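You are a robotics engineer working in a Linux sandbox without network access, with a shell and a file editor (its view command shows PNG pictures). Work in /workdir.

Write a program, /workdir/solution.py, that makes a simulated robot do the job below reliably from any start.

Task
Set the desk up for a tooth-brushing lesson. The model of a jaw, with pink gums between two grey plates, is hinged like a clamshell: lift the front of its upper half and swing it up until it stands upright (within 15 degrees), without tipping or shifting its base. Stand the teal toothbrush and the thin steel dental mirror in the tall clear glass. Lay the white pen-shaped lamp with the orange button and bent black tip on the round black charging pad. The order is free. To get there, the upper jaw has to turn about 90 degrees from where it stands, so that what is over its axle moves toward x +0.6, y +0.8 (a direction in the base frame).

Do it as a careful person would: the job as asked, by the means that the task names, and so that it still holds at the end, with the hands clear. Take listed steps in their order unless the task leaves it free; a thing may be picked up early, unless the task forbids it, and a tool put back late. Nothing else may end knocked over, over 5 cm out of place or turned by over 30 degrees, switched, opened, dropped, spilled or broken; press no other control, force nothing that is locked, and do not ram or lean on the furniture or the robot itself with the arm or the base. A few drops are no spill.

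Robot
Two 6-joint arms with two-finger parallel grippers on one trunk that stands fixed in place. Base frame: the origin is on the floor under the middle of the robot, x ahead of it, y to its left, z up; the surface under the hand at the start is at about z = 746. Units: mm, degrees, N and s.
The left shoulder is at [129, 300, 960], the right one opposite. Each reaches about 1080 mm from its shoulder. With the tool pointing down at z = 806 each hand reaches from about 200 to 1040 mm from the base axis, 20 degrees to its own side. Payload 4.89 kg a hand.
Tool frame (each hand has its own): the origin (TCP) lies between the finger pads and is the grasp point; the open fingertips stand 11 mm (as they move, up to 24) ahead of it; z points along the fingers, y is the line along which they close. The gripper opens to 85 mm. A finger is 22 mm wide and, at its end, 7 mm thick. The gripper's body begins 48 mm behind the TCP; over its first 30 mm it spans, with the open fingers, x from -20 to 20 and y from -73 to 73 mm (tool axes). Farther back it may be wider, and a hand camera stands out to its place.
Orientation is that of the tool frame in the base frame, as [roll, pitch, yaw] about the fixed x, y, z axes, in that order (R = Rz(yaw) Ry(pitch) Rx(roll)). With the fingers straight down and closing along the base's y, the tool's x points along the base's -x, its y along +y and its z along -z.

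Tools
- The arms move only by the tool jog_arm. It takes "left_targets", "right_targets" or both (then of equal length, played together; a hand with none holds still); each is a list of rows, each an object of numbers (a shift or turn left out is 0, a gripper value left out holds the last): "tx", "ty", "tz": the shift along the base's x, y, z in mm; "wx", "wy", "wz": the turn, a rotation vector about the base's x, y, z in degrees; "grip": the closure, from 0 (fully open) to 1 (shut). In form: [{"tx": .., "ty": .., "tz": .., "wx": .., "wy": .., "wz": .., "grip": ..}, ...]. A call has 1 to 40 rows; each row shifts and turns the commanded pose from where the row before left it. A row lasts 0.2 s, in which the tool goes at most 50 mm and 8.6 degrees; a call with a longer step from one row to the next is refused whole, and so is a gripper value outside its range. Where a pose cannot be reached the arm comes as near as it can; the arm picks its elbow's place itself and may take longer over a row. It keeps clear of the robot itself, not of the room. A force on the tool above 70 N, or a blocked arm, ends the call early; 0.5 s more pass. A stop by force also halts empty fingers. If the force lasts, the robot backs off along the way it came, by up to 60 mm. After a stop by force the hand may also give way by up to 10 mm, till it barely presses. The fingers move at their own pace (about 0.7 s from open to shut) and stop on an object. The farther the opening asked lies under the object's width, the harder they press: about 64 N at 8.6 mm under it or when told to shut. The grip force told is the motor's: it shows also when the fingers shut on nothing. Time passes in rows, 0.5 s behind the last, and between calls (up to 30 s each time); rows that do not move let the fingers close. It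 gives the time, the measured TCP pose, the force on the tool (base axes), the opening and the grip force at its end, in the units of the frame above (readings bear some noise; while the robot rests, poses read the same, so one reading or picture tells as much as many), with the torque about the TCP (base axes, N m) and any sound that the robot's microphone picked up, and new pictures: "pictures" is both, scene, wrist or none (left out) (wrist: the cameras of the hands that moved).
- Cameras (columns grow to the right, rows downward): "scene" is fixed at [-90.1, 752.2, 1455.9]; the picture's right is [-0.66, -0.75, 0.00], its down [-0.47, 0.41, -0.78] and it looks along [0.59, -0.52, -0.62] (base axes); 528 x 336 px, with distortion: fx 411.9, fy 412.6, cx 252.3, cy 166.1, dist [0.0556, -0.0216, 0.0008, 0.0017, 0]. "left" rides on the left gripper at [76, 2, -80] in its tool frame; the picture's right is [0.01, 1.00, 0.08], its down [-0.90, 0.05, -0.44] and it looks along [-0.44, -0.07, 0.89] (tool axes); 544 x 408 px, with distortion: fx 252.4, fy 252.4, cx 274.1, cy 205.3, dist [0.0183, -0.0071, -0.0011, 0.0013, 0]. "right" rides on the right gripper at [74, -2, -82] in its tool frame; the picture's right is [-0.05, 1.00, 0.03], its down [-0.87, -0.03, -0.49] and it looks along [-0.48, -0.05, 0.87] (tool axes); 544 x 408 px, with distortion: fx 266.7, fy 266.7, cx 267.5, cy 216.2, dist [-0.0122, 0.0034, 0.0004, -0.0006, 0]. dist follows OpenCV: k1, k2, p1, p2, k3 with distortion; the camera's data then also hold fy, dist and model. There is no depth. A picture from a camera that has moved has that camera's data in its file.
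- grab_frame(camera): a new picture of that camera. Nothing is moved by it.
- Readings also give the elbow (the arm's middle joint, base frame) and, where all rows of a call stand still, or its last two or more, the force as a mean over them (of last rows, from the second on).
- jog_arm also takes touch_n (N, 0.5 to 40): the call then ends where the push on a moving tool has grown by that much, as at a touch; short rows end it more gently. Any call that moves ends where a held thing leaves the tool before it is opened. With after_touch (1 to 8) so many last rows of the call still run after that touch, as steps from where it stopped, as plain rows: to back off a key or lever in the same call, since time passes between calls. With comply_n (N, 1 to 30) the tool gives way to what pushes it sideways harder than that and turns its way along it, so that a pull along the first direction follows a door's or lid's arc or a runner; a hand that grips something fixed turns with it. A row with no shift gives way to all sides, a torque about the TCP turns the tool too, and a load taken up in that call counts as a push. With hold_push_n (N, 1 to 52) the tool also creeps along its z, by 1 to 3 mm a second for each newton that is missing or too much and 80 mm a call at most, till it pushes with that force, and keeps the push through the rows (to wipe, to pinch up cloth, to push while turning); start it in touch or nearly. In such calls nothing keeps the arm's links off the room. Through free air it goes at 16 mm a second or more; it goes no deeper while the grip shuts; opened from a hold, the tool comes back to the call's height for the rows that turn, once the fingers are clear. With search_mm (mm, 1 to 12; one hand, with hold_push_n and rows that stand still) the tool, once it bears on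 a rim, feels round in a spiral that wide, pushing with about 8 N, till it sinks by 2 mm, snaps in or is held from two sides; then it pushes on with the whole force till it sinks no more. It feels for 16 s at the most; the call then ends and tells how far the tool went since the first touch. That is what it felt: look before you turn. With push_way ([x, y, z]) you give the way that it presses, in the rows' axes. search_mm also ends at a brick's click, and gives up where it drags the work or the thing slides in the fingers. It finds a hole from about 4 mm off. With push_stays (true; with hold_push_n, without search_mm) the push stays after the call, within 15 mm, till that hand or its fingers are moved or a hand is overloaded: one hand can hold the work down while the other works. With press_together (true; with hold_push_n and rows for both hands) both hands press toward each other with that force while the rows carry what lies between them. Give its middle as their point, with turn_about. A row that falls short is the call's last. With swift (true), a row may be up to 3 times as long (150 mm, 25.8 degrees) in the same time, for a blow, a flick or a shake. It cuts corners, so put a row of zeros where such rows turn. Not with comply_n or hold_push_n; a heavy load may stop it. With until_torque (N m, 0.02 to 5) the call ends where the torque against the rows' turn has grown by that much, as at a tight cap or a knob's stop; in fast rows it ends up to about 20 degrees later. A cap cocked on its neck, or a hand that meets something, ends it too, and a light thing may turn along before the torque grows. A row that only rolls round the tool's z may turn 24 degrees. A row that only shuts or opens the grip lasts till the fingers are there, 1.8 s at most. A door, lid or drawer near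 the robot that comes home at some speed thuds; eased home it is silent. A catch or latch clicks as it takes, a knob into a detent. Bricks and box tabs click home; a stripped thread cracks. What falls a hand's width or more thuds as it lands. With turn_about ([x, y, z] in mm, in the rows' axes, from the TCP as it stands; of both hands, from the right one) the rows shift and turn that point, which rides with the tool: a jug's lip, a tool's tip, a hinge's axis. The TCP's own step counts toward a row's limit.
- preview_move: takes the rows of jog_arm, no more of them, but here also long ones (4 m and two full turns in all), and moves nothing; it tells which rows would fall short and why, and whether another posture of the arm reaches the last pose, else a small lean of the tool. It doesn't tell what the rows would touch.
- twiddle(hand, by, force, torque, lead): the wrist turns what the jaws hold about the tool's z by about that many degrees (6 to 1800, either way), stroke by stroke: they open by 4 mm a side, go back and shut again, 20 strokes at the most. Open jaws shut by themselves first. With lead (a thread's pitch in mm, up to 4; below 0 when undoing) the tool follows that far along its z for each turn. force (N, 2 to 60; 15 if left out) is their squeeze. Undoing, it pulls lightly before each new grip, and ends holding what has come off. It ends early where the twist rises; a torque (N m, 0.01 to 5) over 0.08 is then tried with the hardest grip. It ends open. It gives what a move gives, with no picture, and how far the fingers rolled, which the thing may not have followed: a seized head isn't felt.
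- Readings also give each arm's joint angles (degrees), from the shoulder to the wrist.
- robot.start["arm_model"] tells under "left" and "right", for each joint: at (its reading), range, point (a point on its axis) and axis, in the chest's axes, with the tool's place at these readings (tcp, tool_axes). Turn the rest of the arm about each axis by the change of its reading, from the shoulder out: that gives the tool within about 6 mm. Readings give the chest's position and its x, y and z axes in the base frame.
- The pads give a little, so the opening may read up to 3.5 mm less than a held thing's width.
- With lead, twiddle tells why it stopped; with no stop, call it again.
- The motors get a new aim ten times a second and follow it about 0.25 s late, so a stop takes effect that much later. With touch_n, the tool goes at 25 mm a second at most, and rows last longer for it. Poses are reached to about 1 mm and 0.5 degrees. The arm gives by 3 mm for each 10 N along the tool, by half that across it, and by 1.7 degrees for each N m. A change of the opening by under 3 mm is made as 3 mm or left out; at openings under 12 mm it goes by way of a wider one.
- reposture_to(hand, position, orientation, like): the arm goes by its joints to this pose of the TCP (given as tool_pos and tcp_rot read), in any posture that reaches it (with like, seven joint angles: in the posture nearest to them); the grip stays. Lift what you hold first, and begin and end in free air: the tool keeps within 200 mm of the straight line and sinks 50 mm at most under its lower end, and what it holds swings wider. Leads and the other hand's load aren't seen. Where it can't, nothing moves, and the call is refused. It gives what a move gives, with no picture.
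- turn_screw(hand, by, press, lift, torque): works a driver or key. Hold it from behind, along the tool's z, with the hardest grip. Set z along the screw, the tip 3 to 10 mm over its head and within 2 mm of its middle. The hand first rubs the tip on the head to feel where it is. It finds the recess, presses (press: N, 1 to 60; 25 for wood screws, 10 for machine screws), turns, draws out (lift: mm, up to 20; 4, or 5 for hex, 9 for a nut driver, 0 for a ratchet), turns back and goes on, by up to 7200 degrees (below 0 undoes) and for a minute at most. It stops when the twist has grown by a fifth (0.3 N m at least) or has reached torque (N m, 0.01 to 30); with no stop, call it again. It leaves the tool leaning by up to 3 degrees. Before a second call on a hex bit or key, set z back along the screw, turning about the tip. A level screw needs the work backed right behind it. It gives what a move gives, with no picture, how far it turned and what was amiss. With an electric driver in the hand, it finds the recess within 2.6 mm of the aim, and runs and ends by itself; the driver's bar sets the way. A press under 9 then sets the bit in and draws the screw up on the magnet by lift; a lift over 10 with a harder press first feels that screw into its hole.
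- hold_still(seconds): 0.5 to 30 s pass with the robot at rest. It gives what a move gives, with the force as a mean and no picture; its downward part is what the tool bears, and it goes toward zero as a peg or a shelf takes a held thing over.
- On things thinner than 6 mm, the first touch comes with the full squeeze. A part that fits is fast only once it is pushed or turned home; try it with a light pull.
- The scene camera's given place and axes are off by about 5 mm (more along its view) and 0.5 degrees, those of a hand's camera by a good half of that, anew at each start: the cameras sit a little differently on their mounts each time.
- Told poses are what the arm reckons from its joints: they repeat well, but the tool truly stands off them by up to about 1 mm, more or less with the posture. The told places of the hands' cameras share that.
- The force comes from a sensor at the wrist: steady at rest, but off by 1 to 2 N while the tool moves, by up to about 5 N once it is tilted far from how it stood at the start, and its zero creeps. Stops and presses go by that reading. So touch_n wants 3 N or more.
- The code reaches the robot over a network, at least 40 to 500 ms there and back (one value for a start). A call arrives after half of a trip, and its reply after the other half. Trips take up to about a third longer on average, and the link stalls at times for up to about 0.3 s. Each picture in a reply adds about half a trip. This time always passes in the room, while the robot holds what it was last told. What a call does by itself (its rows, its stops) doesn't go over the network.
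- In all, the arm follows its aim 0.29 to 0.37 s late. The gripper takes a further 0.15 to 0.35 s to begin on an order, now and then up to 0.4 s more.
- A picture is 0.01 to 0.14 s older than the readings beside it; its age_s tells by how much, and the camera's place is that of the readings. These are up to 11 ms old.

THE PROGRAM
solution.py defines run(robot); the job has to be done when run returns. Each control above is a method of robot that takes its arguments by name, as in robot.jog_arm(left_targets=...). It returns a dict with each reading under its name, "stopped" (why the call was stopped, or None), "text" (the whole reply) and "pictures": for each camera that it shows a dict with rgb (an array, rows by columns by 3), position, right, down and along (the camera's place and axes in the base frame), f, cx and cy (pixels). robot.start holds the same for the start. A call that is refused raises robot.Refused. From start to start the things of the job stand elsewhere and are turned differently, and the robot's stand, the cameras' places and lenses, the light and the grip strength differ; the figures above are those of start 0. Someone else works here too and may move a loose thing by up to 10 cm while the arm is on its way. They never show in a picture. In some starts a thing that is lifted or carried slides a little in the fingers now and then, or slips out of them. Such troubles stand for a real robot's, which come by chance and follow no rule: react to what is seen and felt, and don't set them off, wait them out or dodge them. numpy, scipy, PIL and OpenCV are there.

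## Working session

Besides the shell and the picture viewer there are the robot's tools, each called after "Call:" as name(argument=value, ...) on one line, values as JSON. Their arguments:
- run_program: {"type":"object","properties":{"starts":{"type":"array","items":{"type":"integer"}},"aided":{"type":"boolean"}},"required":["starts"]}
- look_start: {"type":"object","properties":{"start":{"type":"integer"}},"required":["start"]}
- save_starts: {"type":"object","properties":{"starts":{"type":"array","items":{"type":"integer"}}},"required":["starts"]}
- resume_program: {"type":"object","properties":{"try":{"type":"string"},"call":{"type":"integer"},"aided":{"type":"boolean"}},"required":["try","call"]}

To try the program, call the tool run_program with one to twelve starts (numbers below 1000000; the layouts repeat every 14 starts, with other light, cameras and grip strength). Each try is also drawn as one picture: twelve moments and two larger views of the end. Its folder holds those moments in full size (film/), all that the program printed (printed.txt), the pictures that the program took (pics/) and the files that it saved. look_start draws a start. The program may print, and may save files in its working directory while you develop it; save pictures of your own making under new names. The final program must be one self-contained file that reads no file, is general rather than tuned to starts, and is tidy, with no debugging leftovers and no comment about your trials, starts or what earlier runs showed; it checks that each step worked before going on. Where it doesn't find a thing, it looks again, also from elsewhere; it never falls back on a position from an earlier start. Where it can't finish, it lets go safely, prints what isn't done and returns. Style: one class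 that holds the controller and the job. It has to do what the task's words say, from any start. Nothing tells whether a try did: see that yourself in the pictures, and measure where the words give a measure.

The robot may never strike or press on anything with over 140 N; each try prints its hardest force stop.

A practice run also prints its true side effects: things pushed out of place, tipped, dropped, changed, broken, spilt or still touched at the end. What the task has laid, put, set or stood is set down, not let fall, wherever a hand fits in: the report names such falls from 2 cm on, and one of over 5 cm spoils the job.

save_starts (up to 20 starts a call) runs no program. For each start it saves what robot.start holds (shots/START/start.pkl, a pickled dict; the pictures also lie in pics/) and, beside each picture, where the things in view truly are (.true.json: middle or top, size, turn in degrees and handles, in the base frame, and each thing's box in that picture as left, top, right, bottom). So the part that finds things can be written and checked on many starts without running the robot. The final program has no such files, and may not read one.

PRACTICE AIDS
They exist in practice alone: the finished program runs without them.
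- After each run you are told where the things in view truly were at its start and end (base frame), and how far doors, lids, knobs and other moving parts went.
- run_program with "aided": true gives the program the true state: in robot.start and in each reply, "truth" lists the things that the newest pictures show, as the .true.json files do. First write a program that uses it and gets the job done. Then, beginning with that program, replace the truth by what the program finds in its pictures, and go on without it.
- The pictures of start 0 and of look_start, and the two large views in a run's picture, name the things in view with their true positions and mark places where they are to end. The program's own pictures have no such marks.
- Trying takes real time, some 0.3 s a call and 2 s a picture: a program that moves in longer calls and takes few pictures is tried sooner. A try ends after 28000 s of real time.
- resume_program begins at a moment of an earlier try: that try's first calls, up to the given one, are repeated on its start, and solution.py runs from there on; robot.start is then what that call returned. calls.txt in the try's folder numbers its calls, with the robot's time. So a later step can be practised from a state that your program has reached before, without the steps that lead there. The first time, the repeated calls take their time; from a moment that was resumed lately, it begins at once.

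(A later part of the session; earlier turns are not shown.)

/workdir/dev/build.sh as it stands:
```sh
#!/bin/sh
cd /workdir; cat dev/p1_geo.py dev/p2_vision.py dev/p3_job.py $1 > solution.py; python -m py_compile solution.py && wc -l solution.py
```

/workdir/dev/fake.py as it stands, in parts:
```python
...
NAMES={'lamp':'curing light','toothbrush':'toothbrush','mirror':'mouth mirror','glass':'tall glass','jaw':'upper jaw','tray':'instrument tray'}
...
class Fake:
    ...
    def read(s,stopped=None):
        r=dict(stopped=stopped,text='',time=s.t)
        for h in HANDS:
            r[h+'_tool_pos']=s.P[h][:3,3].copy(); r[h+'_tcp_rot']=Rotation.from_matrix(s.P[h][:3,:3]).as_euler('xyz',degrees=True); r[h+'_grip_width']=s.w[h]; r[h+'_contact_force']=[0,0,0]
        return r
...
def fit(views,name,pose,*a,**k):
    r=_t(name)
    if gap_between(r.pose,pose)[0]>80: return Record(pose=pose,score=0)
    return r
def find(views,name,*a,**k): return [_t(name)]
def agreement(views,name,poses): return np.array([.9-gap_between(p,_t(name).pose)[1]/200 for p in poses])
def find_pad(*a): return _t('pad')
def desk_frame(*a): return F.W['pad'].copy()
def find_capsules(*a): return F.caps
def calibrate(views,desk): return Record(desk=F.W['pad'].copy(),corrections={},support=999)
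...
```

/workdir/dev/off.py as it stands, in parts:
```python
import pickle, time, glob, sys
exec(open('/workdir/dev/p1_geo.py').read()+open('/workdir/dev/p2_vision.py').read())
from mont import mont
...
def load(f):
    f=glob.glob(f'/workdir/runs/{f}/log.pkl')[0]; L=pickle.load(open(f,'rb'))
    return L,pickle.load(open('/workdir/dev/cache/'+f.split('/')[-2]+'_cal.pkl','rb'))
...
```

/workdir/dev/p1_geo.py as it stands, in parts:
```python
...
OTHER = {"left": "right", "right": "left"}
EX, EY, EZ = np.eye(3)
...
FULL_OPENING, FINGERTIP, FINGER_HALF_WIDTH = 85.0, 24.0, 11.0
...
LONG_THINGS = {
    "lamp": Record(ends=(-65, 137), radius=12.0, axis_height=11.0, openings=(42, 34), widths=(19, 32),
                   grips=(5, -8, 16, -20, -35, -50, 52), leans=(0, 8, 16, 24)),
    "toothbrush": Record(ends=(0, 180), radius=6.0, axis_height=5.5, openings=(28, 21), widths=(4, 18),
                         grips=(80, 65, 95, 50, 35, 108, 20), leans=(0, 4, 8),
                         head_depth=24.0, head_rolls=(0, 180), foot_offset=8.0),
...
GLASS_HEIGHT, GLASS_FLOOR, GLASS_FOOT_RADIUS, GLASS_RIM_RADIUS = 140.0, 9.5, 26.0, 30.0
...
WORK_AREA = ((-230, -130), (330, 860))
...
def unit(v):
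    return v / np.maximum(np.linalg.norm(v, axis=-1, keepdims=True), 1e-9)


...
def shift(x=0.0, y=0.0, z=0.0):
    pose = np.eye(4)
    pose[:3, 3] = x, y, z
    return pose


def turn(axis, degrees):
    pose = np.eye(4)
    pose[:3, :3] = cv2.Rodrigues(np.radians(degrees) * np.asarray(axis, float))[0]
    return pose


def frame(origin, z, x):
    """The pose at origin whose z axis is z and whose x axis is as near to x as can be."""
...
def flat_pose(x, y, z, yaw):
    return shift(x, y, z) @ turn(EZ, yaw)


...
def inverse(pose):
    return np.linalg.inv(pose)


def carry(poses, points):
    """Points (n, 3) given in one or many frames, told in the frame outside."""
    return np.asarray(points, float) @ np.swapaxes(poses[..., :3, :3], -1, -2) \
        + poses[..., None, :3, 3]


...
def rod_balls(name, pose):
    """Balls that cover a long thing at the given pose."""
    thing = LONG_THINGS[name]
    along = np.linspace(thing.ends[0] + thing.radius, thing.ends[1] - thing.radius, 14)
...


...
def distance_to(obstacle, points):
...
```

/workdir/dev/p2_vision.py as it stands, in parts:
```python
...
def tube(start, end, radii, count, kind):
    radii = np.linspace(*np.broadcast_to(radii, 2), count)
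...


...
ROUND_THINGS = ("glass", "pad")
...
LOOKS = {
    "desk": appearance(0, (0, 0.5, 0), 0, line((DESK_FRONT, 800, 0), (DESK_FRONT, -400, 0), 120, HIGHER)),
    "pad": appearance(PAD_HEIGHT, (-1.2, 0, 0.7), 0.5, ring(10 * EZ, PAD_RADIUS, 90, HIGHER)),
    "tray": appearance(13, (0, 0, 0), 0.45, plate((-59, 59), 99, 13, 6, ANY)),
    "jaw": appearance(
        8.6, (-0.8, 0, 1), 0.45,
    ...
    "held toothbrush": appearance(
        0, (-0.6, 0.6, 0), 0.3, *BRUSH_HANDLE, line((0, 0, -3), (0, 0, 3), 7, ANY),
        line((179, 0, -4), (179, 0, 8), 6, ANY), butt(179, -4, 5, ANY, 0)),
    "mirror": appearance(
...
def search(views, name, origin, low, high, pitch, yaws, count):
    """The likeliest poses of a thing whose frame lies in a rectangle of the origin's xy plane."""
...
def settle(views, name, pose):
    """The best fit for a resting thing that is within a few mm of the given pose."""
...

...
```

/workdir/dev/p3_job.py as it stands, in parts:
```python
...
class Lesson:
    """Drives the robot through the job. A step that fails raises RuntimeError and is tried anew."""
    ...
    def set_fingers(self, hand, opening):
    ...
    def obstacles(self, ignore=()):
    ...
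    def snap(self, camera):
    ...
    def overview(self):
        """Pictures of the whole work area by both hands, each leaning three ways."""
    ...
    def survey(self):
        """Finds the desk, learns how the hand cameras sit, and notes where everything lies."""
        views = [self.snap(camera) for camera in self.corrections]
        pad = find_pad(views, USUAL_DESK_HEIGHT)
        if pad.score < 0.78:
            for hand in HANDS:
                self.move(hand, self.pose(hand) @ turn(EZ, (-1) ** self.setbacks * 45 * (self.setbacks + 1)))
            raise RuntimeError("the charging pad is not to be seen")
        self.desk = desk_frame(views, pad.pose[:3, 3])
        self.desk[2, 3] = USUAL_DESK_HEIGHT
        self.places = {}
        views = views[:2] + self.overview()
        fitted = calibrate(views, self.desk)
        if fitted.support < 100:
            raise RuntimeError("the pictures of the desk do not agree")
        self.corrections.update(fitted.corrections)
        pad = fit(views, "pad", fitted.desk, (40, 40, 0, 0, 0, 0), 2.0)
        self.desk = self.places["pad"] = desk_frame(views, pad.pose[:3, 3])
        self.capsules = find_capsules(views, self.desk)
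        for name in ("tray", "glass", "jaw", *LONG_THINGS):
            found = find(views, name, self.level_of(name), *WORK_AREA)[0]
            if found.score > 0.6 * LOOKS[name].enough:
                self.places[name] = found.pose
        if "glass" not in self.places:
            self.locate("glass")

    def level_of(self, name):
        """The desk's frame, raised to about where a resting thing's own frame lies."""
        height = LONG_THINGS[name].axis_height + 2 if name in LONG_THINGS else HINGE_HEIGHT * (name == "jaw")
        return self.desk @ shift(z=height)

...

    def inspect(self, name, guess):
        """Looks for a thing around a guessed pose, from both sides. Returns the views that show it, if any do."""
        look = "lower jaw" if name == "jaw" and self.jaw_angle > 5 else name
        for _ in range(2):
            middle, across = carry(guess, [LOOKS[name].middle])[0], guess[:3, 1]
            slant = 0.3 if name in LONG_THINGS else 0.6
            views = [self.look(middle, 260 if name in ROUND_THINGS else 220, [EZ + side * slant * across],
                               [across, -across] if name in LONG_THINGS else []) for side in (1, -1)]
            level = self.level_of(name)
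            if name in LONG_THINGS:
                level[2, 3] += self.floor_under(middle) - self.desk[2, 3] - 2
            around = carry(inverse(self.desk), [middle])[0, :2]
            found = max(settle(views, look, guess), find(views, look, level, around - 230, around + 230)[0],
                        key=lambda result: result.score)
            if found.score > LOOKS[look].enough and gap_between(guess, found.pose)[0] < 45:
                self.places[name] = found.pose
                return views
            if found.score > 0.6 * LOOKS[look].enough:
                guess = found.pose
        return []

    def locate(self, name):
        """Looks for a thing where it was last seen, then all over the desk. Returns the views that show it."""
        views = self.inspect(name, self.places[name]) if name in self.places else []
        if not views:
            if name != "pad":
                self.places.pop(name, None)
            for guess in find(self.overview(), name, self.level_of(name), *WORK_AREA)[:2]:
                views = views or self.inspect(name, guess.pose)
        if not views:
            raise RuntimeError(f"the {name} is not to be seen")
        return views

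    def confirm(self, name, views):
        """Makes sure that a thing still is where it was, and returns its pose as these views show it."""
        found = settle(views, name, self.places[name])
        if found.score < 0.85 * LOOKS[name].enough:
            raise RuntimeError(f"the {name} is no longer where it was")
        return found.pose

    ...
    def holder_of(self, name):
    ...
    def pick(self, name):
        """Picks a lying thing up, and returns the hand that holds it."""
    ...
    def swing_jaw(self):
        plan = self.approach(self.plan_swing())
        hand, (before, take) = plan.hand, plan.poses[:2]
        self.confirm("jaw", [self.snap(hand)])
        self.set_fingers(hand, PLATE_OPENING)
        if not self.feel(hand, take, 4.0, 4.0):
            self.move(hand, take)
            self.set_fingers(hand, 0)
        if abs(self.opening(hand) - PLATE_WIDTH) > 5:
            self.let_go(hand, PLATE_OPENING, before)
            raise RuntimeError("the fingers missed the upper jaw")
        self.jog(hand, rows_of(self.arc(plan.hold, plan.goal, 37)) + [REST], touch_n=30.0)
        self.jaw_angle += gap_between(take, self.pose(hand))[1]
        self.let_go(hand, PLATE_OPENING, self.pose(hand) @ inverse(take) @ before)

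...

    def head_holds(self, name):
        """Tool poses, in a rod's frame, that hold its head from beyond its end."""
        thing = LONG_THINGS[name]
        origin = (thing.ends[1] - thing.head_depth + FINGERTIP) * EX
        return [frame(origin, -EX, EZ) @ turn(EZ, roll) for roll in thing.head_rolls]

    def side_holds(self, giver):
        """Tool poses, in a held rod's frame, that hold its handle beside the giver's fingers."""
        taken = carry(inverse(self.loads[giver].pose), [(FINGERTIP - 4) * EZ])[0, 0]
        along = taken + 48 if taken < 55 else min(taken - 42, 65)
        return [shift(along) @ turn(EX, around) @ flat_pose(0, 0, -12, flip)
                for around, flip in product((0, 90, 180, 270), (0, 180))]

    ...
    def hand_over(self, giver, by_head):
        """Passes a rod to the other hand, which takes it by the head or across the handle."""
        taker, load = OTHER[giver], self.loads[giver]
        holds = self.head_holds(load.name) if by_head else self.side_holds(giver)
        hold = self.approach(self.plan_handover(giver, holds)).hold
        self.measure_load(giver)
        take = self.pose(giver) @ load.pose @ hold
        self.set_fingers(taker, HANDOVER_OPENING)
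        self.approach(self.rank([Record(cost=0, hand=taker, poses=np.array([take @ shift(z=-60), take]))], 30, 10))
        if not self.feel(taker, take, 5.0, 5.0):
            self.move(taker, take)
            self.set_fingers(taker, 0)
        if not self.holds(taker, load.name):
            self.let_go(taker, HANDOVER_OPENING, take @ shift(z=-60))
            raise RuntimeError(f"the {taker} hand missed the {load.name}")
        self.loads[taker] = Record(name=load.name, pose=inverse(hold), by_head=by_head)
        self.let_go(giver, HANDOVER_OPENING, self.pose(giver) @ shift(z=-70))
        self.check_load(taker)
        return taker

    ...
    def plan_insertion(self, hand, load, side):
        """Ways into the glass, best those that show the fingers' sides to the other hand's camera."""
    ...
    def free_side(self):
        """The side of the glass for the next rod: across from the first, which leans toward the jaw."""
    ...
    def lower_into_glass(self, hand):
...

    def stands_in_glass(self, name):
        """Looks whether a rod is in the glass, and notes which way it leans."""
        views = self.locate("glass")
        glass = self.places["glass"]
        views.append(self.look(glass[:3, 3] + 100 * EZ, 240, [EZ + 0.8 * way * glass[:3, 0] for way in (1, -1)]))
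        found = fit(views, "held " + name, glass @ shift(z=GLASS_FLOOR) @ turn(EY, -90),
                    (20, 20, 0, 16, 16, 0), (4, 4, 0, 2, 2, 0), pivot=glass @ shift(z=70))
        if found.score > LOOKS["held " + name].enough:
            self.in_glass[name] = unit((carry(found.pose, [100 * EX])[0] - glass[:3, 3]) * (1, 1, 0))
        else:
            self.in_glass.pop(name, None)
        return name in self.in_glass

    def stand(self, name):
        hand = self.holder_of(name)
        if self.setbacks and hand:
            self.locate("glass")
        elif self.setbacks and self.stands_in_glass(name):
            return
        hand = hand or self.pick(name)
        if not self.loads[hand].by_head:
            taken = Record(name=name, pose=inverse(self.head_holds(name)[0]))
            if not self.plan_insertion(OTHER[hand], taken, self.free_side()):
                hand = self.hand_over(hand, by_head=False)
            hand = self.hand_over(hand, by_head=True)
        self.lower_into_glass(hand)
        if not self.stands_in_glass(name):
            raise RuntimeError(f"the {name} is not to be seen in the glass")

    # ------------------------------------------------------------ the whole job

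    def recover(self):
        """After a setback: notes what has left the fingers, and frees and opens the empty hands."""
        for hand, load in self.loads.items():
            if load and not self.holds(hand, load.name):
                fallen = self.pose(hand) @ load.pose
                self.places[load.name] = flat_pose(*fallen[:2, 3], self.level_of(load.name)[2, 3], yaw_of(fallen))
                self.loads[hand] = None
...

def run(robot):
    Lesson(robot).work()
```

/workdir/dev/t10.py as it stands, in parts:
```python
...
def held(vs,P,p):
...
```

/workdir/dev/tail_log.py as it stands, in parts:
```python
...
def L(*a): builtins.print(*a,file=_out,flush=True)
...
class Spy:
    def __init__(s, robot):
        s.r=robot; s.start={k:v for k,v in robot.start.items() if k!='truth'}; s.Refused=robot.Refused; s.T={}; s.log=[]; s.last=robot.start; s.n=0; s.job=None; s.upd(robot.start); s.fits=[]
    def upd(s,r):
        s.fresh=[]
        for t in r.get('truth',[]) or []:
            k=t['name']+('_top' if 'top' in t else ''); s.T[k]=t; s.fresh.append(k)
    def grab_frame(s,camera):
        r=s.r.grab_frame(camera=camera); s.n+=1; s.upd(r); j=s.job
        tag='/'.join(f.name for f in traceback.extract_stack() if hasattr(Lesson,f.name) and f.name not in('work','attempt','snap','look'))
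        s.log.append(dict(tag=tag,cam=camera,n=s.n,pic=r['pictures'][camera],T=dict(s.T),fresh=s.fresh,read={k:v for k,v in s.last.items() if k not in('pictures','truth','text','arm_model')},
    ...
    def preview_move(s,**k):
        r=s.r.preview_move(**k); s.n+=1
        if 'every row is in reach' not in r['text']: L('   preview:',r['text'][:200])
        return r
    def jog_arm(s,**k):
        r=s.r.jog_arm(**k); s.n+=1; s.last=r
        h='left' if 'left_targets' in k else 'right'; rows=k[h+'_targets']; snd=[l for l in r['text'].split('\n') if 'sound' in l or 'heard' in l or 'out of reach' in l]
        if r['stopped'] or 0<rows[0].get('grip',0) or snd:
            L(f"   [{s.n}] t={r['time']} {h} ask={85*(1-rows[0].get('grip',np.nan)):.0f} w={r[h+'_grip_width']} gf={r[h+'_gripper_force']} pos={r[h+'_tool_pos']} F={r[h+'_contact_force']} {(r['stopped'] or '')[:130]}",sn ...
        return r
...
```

```bash
cd /workdir/dev; python - <<'EOF'
def rep(s,a,b):
    assert s.count(a)==1,(s.count(a),a); return s.replace(a,b)
s=open('p3_job.py').read()
a=s.index('    def head_holds'); b=s.index('    def side_holds')
s=s[:a]+'''    def head_holds(self, hand, name):
        """Tool poses, in a rod's frame, in which a hand holds its head and can reach into the glass with it."""
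        thing = LONG_THINGS[name]
        head = frame((thing.ends[1] - thing.head_depth + 6) * EX, -EX, EZ)
        for pitches in ((0,), (20, -20)):
            holds = [head @ turn(EZ, roll) @ turn(EY, pitch) @ shift(z=6 - FINGERTIP)
                     for roll, pitch in product(thing.head_rolls, pitches)]
            holds = [hold for hold in holds
                     if self.plan_insertion(hand, Record(name=name, pose=inverse(shift(8) @ hold)), self.free_side())]
            if holds:
                return holds
        return []

'''+s[b:]
s=rep(s,"holds = self.head_holds(load.name) if by_head","holds = self.head_holds(taker, load.name) if by_head")
a=s.index('    def stands_in_glass'); b=s.index('    # ------------------------------------------------------------ the whole job')
s=s[:a]+'''    def stands_in_glass(self, name):
        """Looks whether a rod is in the glass, and notes which way it leans."""
        views, look = self.locate("glass"), "standing " + name
        glass = self.places["glass"]
        views.append(self.look(glass[:3, 3] + 100 * EZ, 240, [EZ + 0.8 * way * glass[:3, 0] for way in (1, -1)]))
        poses = np.array([glass @ flat_pose(0, 0, GLASS_FLOOR, way) @ turn(EY, lean - 90) @ turn(EX, roll)
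                          for way, lean, roll in product(range(0, 360, 5), range(4, 15), range(0, 360, 40))])
        scores = np.concatenate([agreement(views, look, part, 1.5) for part in np.array_split(poses, 6)])
        guess = poses[np.argmax(scores)]
        found = fit(views, look, guess, (2, 2, 2, 10, 9, 9), (2, 2, 2, 10, 3, 3), pivot=guess @ shift(135))
        if found.score < LOOKS[look].enough:
            return False
        self.in_glass[name] = unit((carry(found.pose, [135 * EX])[0] - glass[:3, 3]) * (1, 1, 0))
        return True

    def stand(self, name):
        hand = self.holder_of(name)
        if self.setbacks and hand:
            self.locate("glass")
        elif self.setbacks and name not in self.places and self.stands_in_glass(name):
            return
        hand = hand or self.pick(name)
        self.in_glass.pop(name, None)
        if not self.loads[hand].by_head:
            if not self.head_holds(OTHER[hand], name):
                hand = self.hand_over(hand, by_head=False)
            hand = self.hand_over(hand, by_head=True)
        self.lower_into_glass(hand)
        if not self.stands_in_glass(name):
            raise RuntimeError(f"the {name} is not to be seen in the glass")

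'''+s[b:]
s=rep(s,'''    def inspect(self, name, guess):''','''    def vacant(self, name, poses):
        """For each pose, whether a long thing can lie there, rather than in another thing."""
        if name not in LONG_THINGS or "glass" not in self.places:
            return np.ones(len(poses), bool)
        points = carry(poses, rod_balls(name, np.eye(4))[:, :3])
        gaps = np.min([distance_to(obstacle, points) for obstacle in self.obstacles((name, "desk", "pad"))], axis=0)
        return np.mean(gaps < 2, axis=1) < 0.45

    def inspect(self, name, guess):''')
s=rep(s,"found = find(views, name, self.level_of(name), *WORK_AREA)[0]","found = find(views, name, self.level_of(name), *WORK_AREA, self.vacant)[0]")
s=rep(s,'''            found = max(settle(views, look, guess), find(views, look, level, around - 230, around + 230)[0],
                        key=lambda result: result.score)''','''            others = find(views, look, level, around - 230, around + 230, self.vacant)
            found = max(settle(views, look, guess), *others, key=lambda result: result.score)''')
s=rep(s,"self.level_of(name), *WORK_AREA)[:2]","self.level_of(name), *WORK_AREA, self.vacant)[:2]")
s=rep(s,"260 if name in ROUND_THINGS else 220","220 if name in LONG_THINGS else 260")
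s=rep(s,'''        look = "lower jaw" if name == "jaw" and self.jaw_angle > 5 else name
''','''        look = self.look_of(name)
''')
s=rep(s,'''    def level_of(self, name):''','''    def look_of(self, name):
        return "lower jaw" if name == "jaw" and self.jaw_angle > 5 else name

    def level_of(self, name):''')
s=rep(s,"for guess in find(self.overview(), name, self","for guess in find(self.overview(), self.look_of(name), self")
s=rep(s,'''        found = settle(views, name, self.places[name])
        if found.score < 0.85''','''        found = settle(views, self.look_of(name), self.places[name])
        if found.score < 0.85''')
s=rep(s,'''        self.confirm("jaw", [self.snap(hand)])
        self.set_fingers(hand, PLATE''','''        if not self.jaw_angle:
            self.confirm("jaw", [self.snap(hand)])
        self.set_fingers(hand, PLATE''')
s=rep(s,"found = settle(views, self.look_of(name), self.places[name])","found = settle(views, name, self.places[name])")
open('p3_job.py','w').write(s)
s=open('p2_vision.py').read()
a=s.index('def find(views'); b=s.index('def find_capsules')
s=s[:a]+'''def find(views, name, origin, low, high, vacant):
    """The fits, best first, for a thing that rests in a vacant place of a rectangle of the origin's xy plane."""
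    def best(poses, blur, count):
        scores = agreement(views, name, poses, blur) * vacant(name, poses)
        return [settle(views, name, pose) for pose in poses[np.argsort(-scores)[:count]]]

    yaws = [0] if name in ROUND_THINGS else range(0, 360, 2)
    found = best(np.array(search(views, name, origin, low, high, 2.0, yaws, 40)), 1.5, 4)
    if name not in ROUND_THINGS:
        half_turn = flat_pose(2 * LOOKS[name].middle[0], 0, 0, 180)
        slides = np.array([way @ shift(along) for way in (np.eye(4), half_turn) for along in range(-100, 101, 2)])
        found = [best(first.pose @ slides, 0.0, 1)[0] for first in found]
    return sorted(found, key=lambda result: -result.score)


'''+s[b:]
s=rep(s,'''        0, (-0.6, 0.6, 0), 0.3,
        tube((60''','''        0, (-0.6, 0.6, 0), 0.4,
        tube((60''')
open('p2_vision.py','w').write(s)
s=open('fake.py').read()
s=s.replace("def agreement(views,name,poses): return np.array(","def agreement(views,name,poses,b=0): return np.zeros(len(poses)) if b else np.array(")
open('fake.py','w').write(s)
s=open('tail_log.py').read()
s=rep(s,"else ''); s.T[k]=t; s.fresh.append(k)","""else '')
            if k in s.T and 'centre' in t and k not in ('cement capsule','curing light button','upper jaw') and np.linalg.norm(np.subtract(t['centre'],s.T[k]['centre']))>2.9 and k not in s.held: L(f'   MOVED {k} {s.T[k]["centre"]} {s.T[k].get("yaw")} -> {t["centre"]} {t.get("yaw")} tilt {t.get("tilt")} calls {s.seen[k]}..{s.n}')
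            s.T[k]=t; s.fresh.append(k); s.seen[k]=s.n; s.held.discard(k)
        if s.job: s.held|={NAMES[l.name] for l in s.job.loads.values() if l}""")
s=rep(s,"s.job=None; s.upd","s.job=None; s.seen={}; s.held=set(); s.upd")
s=rep(s,"s.n+=1; s.last=r\n","s.n+=1; s.last=r; s.held|={NAMES[l.name] for l in s.job.loads.values() if l}\n")
s=rep(s,"def run(robot):","""if 1:
    _st=Lesson.stand
    def stand(s,name):
        if name=='mirror' and not s.setbacks: L('EMPTY TEST'); s.stands_in_glass(name); s.in_glass={}
        _st(s,name)
    Lesson.stand=stand
def run(robot):""")
s=rep(s,"if 'every row is in reach' not in r['text']: L('   preview:',r['text'][:200])","if 'every row is in reach' not in r['text']: L('   preview:',r['text'][:110])")
open('tail_log.py','w').write(s)
EOF
export OMP_NUM_THREADS=1 OPENBLAS_NUM_THREADS=1; (timeout 500 python fake.py 0 0 1 2 3 4 5 6 > /tmp/a.txt 2>&1 &  timeout 500 python fake.py 0 7 8 9 10 11 12 13 > /tmp/b.txt 2>&1; wait); cat /tmp/a.txt /tmp/b.txt | uniq -c | cut -c1-250
```

```text
      1 == 0/0 sim 370 cpu 11 pics 39 jaw 90 R:lamp@5/0 L:jaw/44 L:mirr@58/0 R:mirr@158/45 L:toot@80/0 R:toot@180/30
      1 == 1/0 sim 377 cpu 11 pics 39 jaw 90 R:lamp@52/0 L:jaw/44 L:mirr@58/0 R:mirr@158/45 L:toot@80/0 R:toot@180/45
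      1 == 2/0 sim 375 cpu 14 pics 39 jaw 90 R:lamp@19/12 L:jaw/44 L:mirr@58/0 R:mirr@158/30 L:toot@98/12 R:toot@180/33
      1 == 3/0 sim 400 cpu 13 pics 39 jaw 90 R:lamp@5/0 L:jaw/48 L:mirr@58/0 R:mirr@158/45 L:toot@80/0 R:toot@180/45
      1 == 4/0 sim 454 cpu 18 pics 43 jaw 90 R:lamp@5/0 R:jaw/44 R:mirr@25/30 L:mirr@83/45 R:mirr@158/45 R:toot@80/0 L:toot@38/100 R:toot@179/25
      1 == 5/0 sim 385 cpu 12 pics 39 jaw 90 R:lamp@5/0 L:jaw/48 L:mirr@72/0 R:mirr@158/45 L:toot@80/0 R:toot@180/45
      1 == 6/0 sim 435 cpu 13 pics 41 jaw 90 R:lamp@-11/12 R:jaw/24 R:jaw/23 L:mirr@58/0 R:mirr@158/30 L:toot@80/0 R:toot@180/45
      1 == 7/0 sim 363 cpu 11 pics 39 jaw 90 R:lamp@16/0 R:jaw/36 L:mirr@58/0 R:mirr@158/45 L:toot@80/0 R:toot@180/45
      1 Setback: there is no room or reach for the hand
      1 == 8/0 sim 420 cpu 25 pics 43 jaw 90 R:lamp@5/0 L:jaw/52 L:mirr@58/0 R:mirr@158/45 L:toot@80/0 R:toot@180/45
      1 == 9/0 sim 361 cpu 11 pics 39 jaw 90 R:lamp@5/0 L:jaw/44 L:mirr@58/0 R:mirr@158/45 L:toot@80/0 R:toot@180/45
      1 == 10/0 sim 374 cpu 12 pics 39 jaw 90 R:lamp@5/0 R:jaw/48 L:mirr@58/0 R:mirr@158/30 L:toot@80/0 R:toot@180/45
      1 == 11/0 sim 389 cpu 12 pics 39 jaw 90 R:lamp@5/16 L:jaw/44 L:mirr@58/0 R:mirr@158/30 L:toot@80/0 R:toot@180/45
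      1 == 12/0 sim 403 cpu 12 pics 39 jaw 90 R:lamp@5/0 L:mirr@58/0 R:mirr@158/30 L:toot@80/0 R:toot@180/45 L:jaw/44
      1 == 13/0 sim 404 cpu 13 pics 41 jaw 90 R:lamp@5/0 L:jaw/24 L:jaw/39 L:mirr@58/0 R:mirr@158/45 L:toot@80/0 R:toot@180/45
```

```bash
cd /workdir/dev; ./build.sh dev/tail_log.py; cat > rep.sh <<'EOF'
#!/bin/sh
# brief report of a batch
for d in $(ls -d /workdir/runs/$1_* | sort -t t -k3 -n); do echo "== $(basename $d) $(grep END $d/dev.txt) previews $(grep -c preview $d/dev.txt)"; grep -E '!!|MOVED|Traceback|sound|heard|out of reach|passed its limit|blocked|left the|leaves' $d/dev.txt | cut -c1-${2:-190} | uniq -c | head -${3:-12}; done
EOF
chmod +x rep.sh
```

```text
1416 solution.py
```

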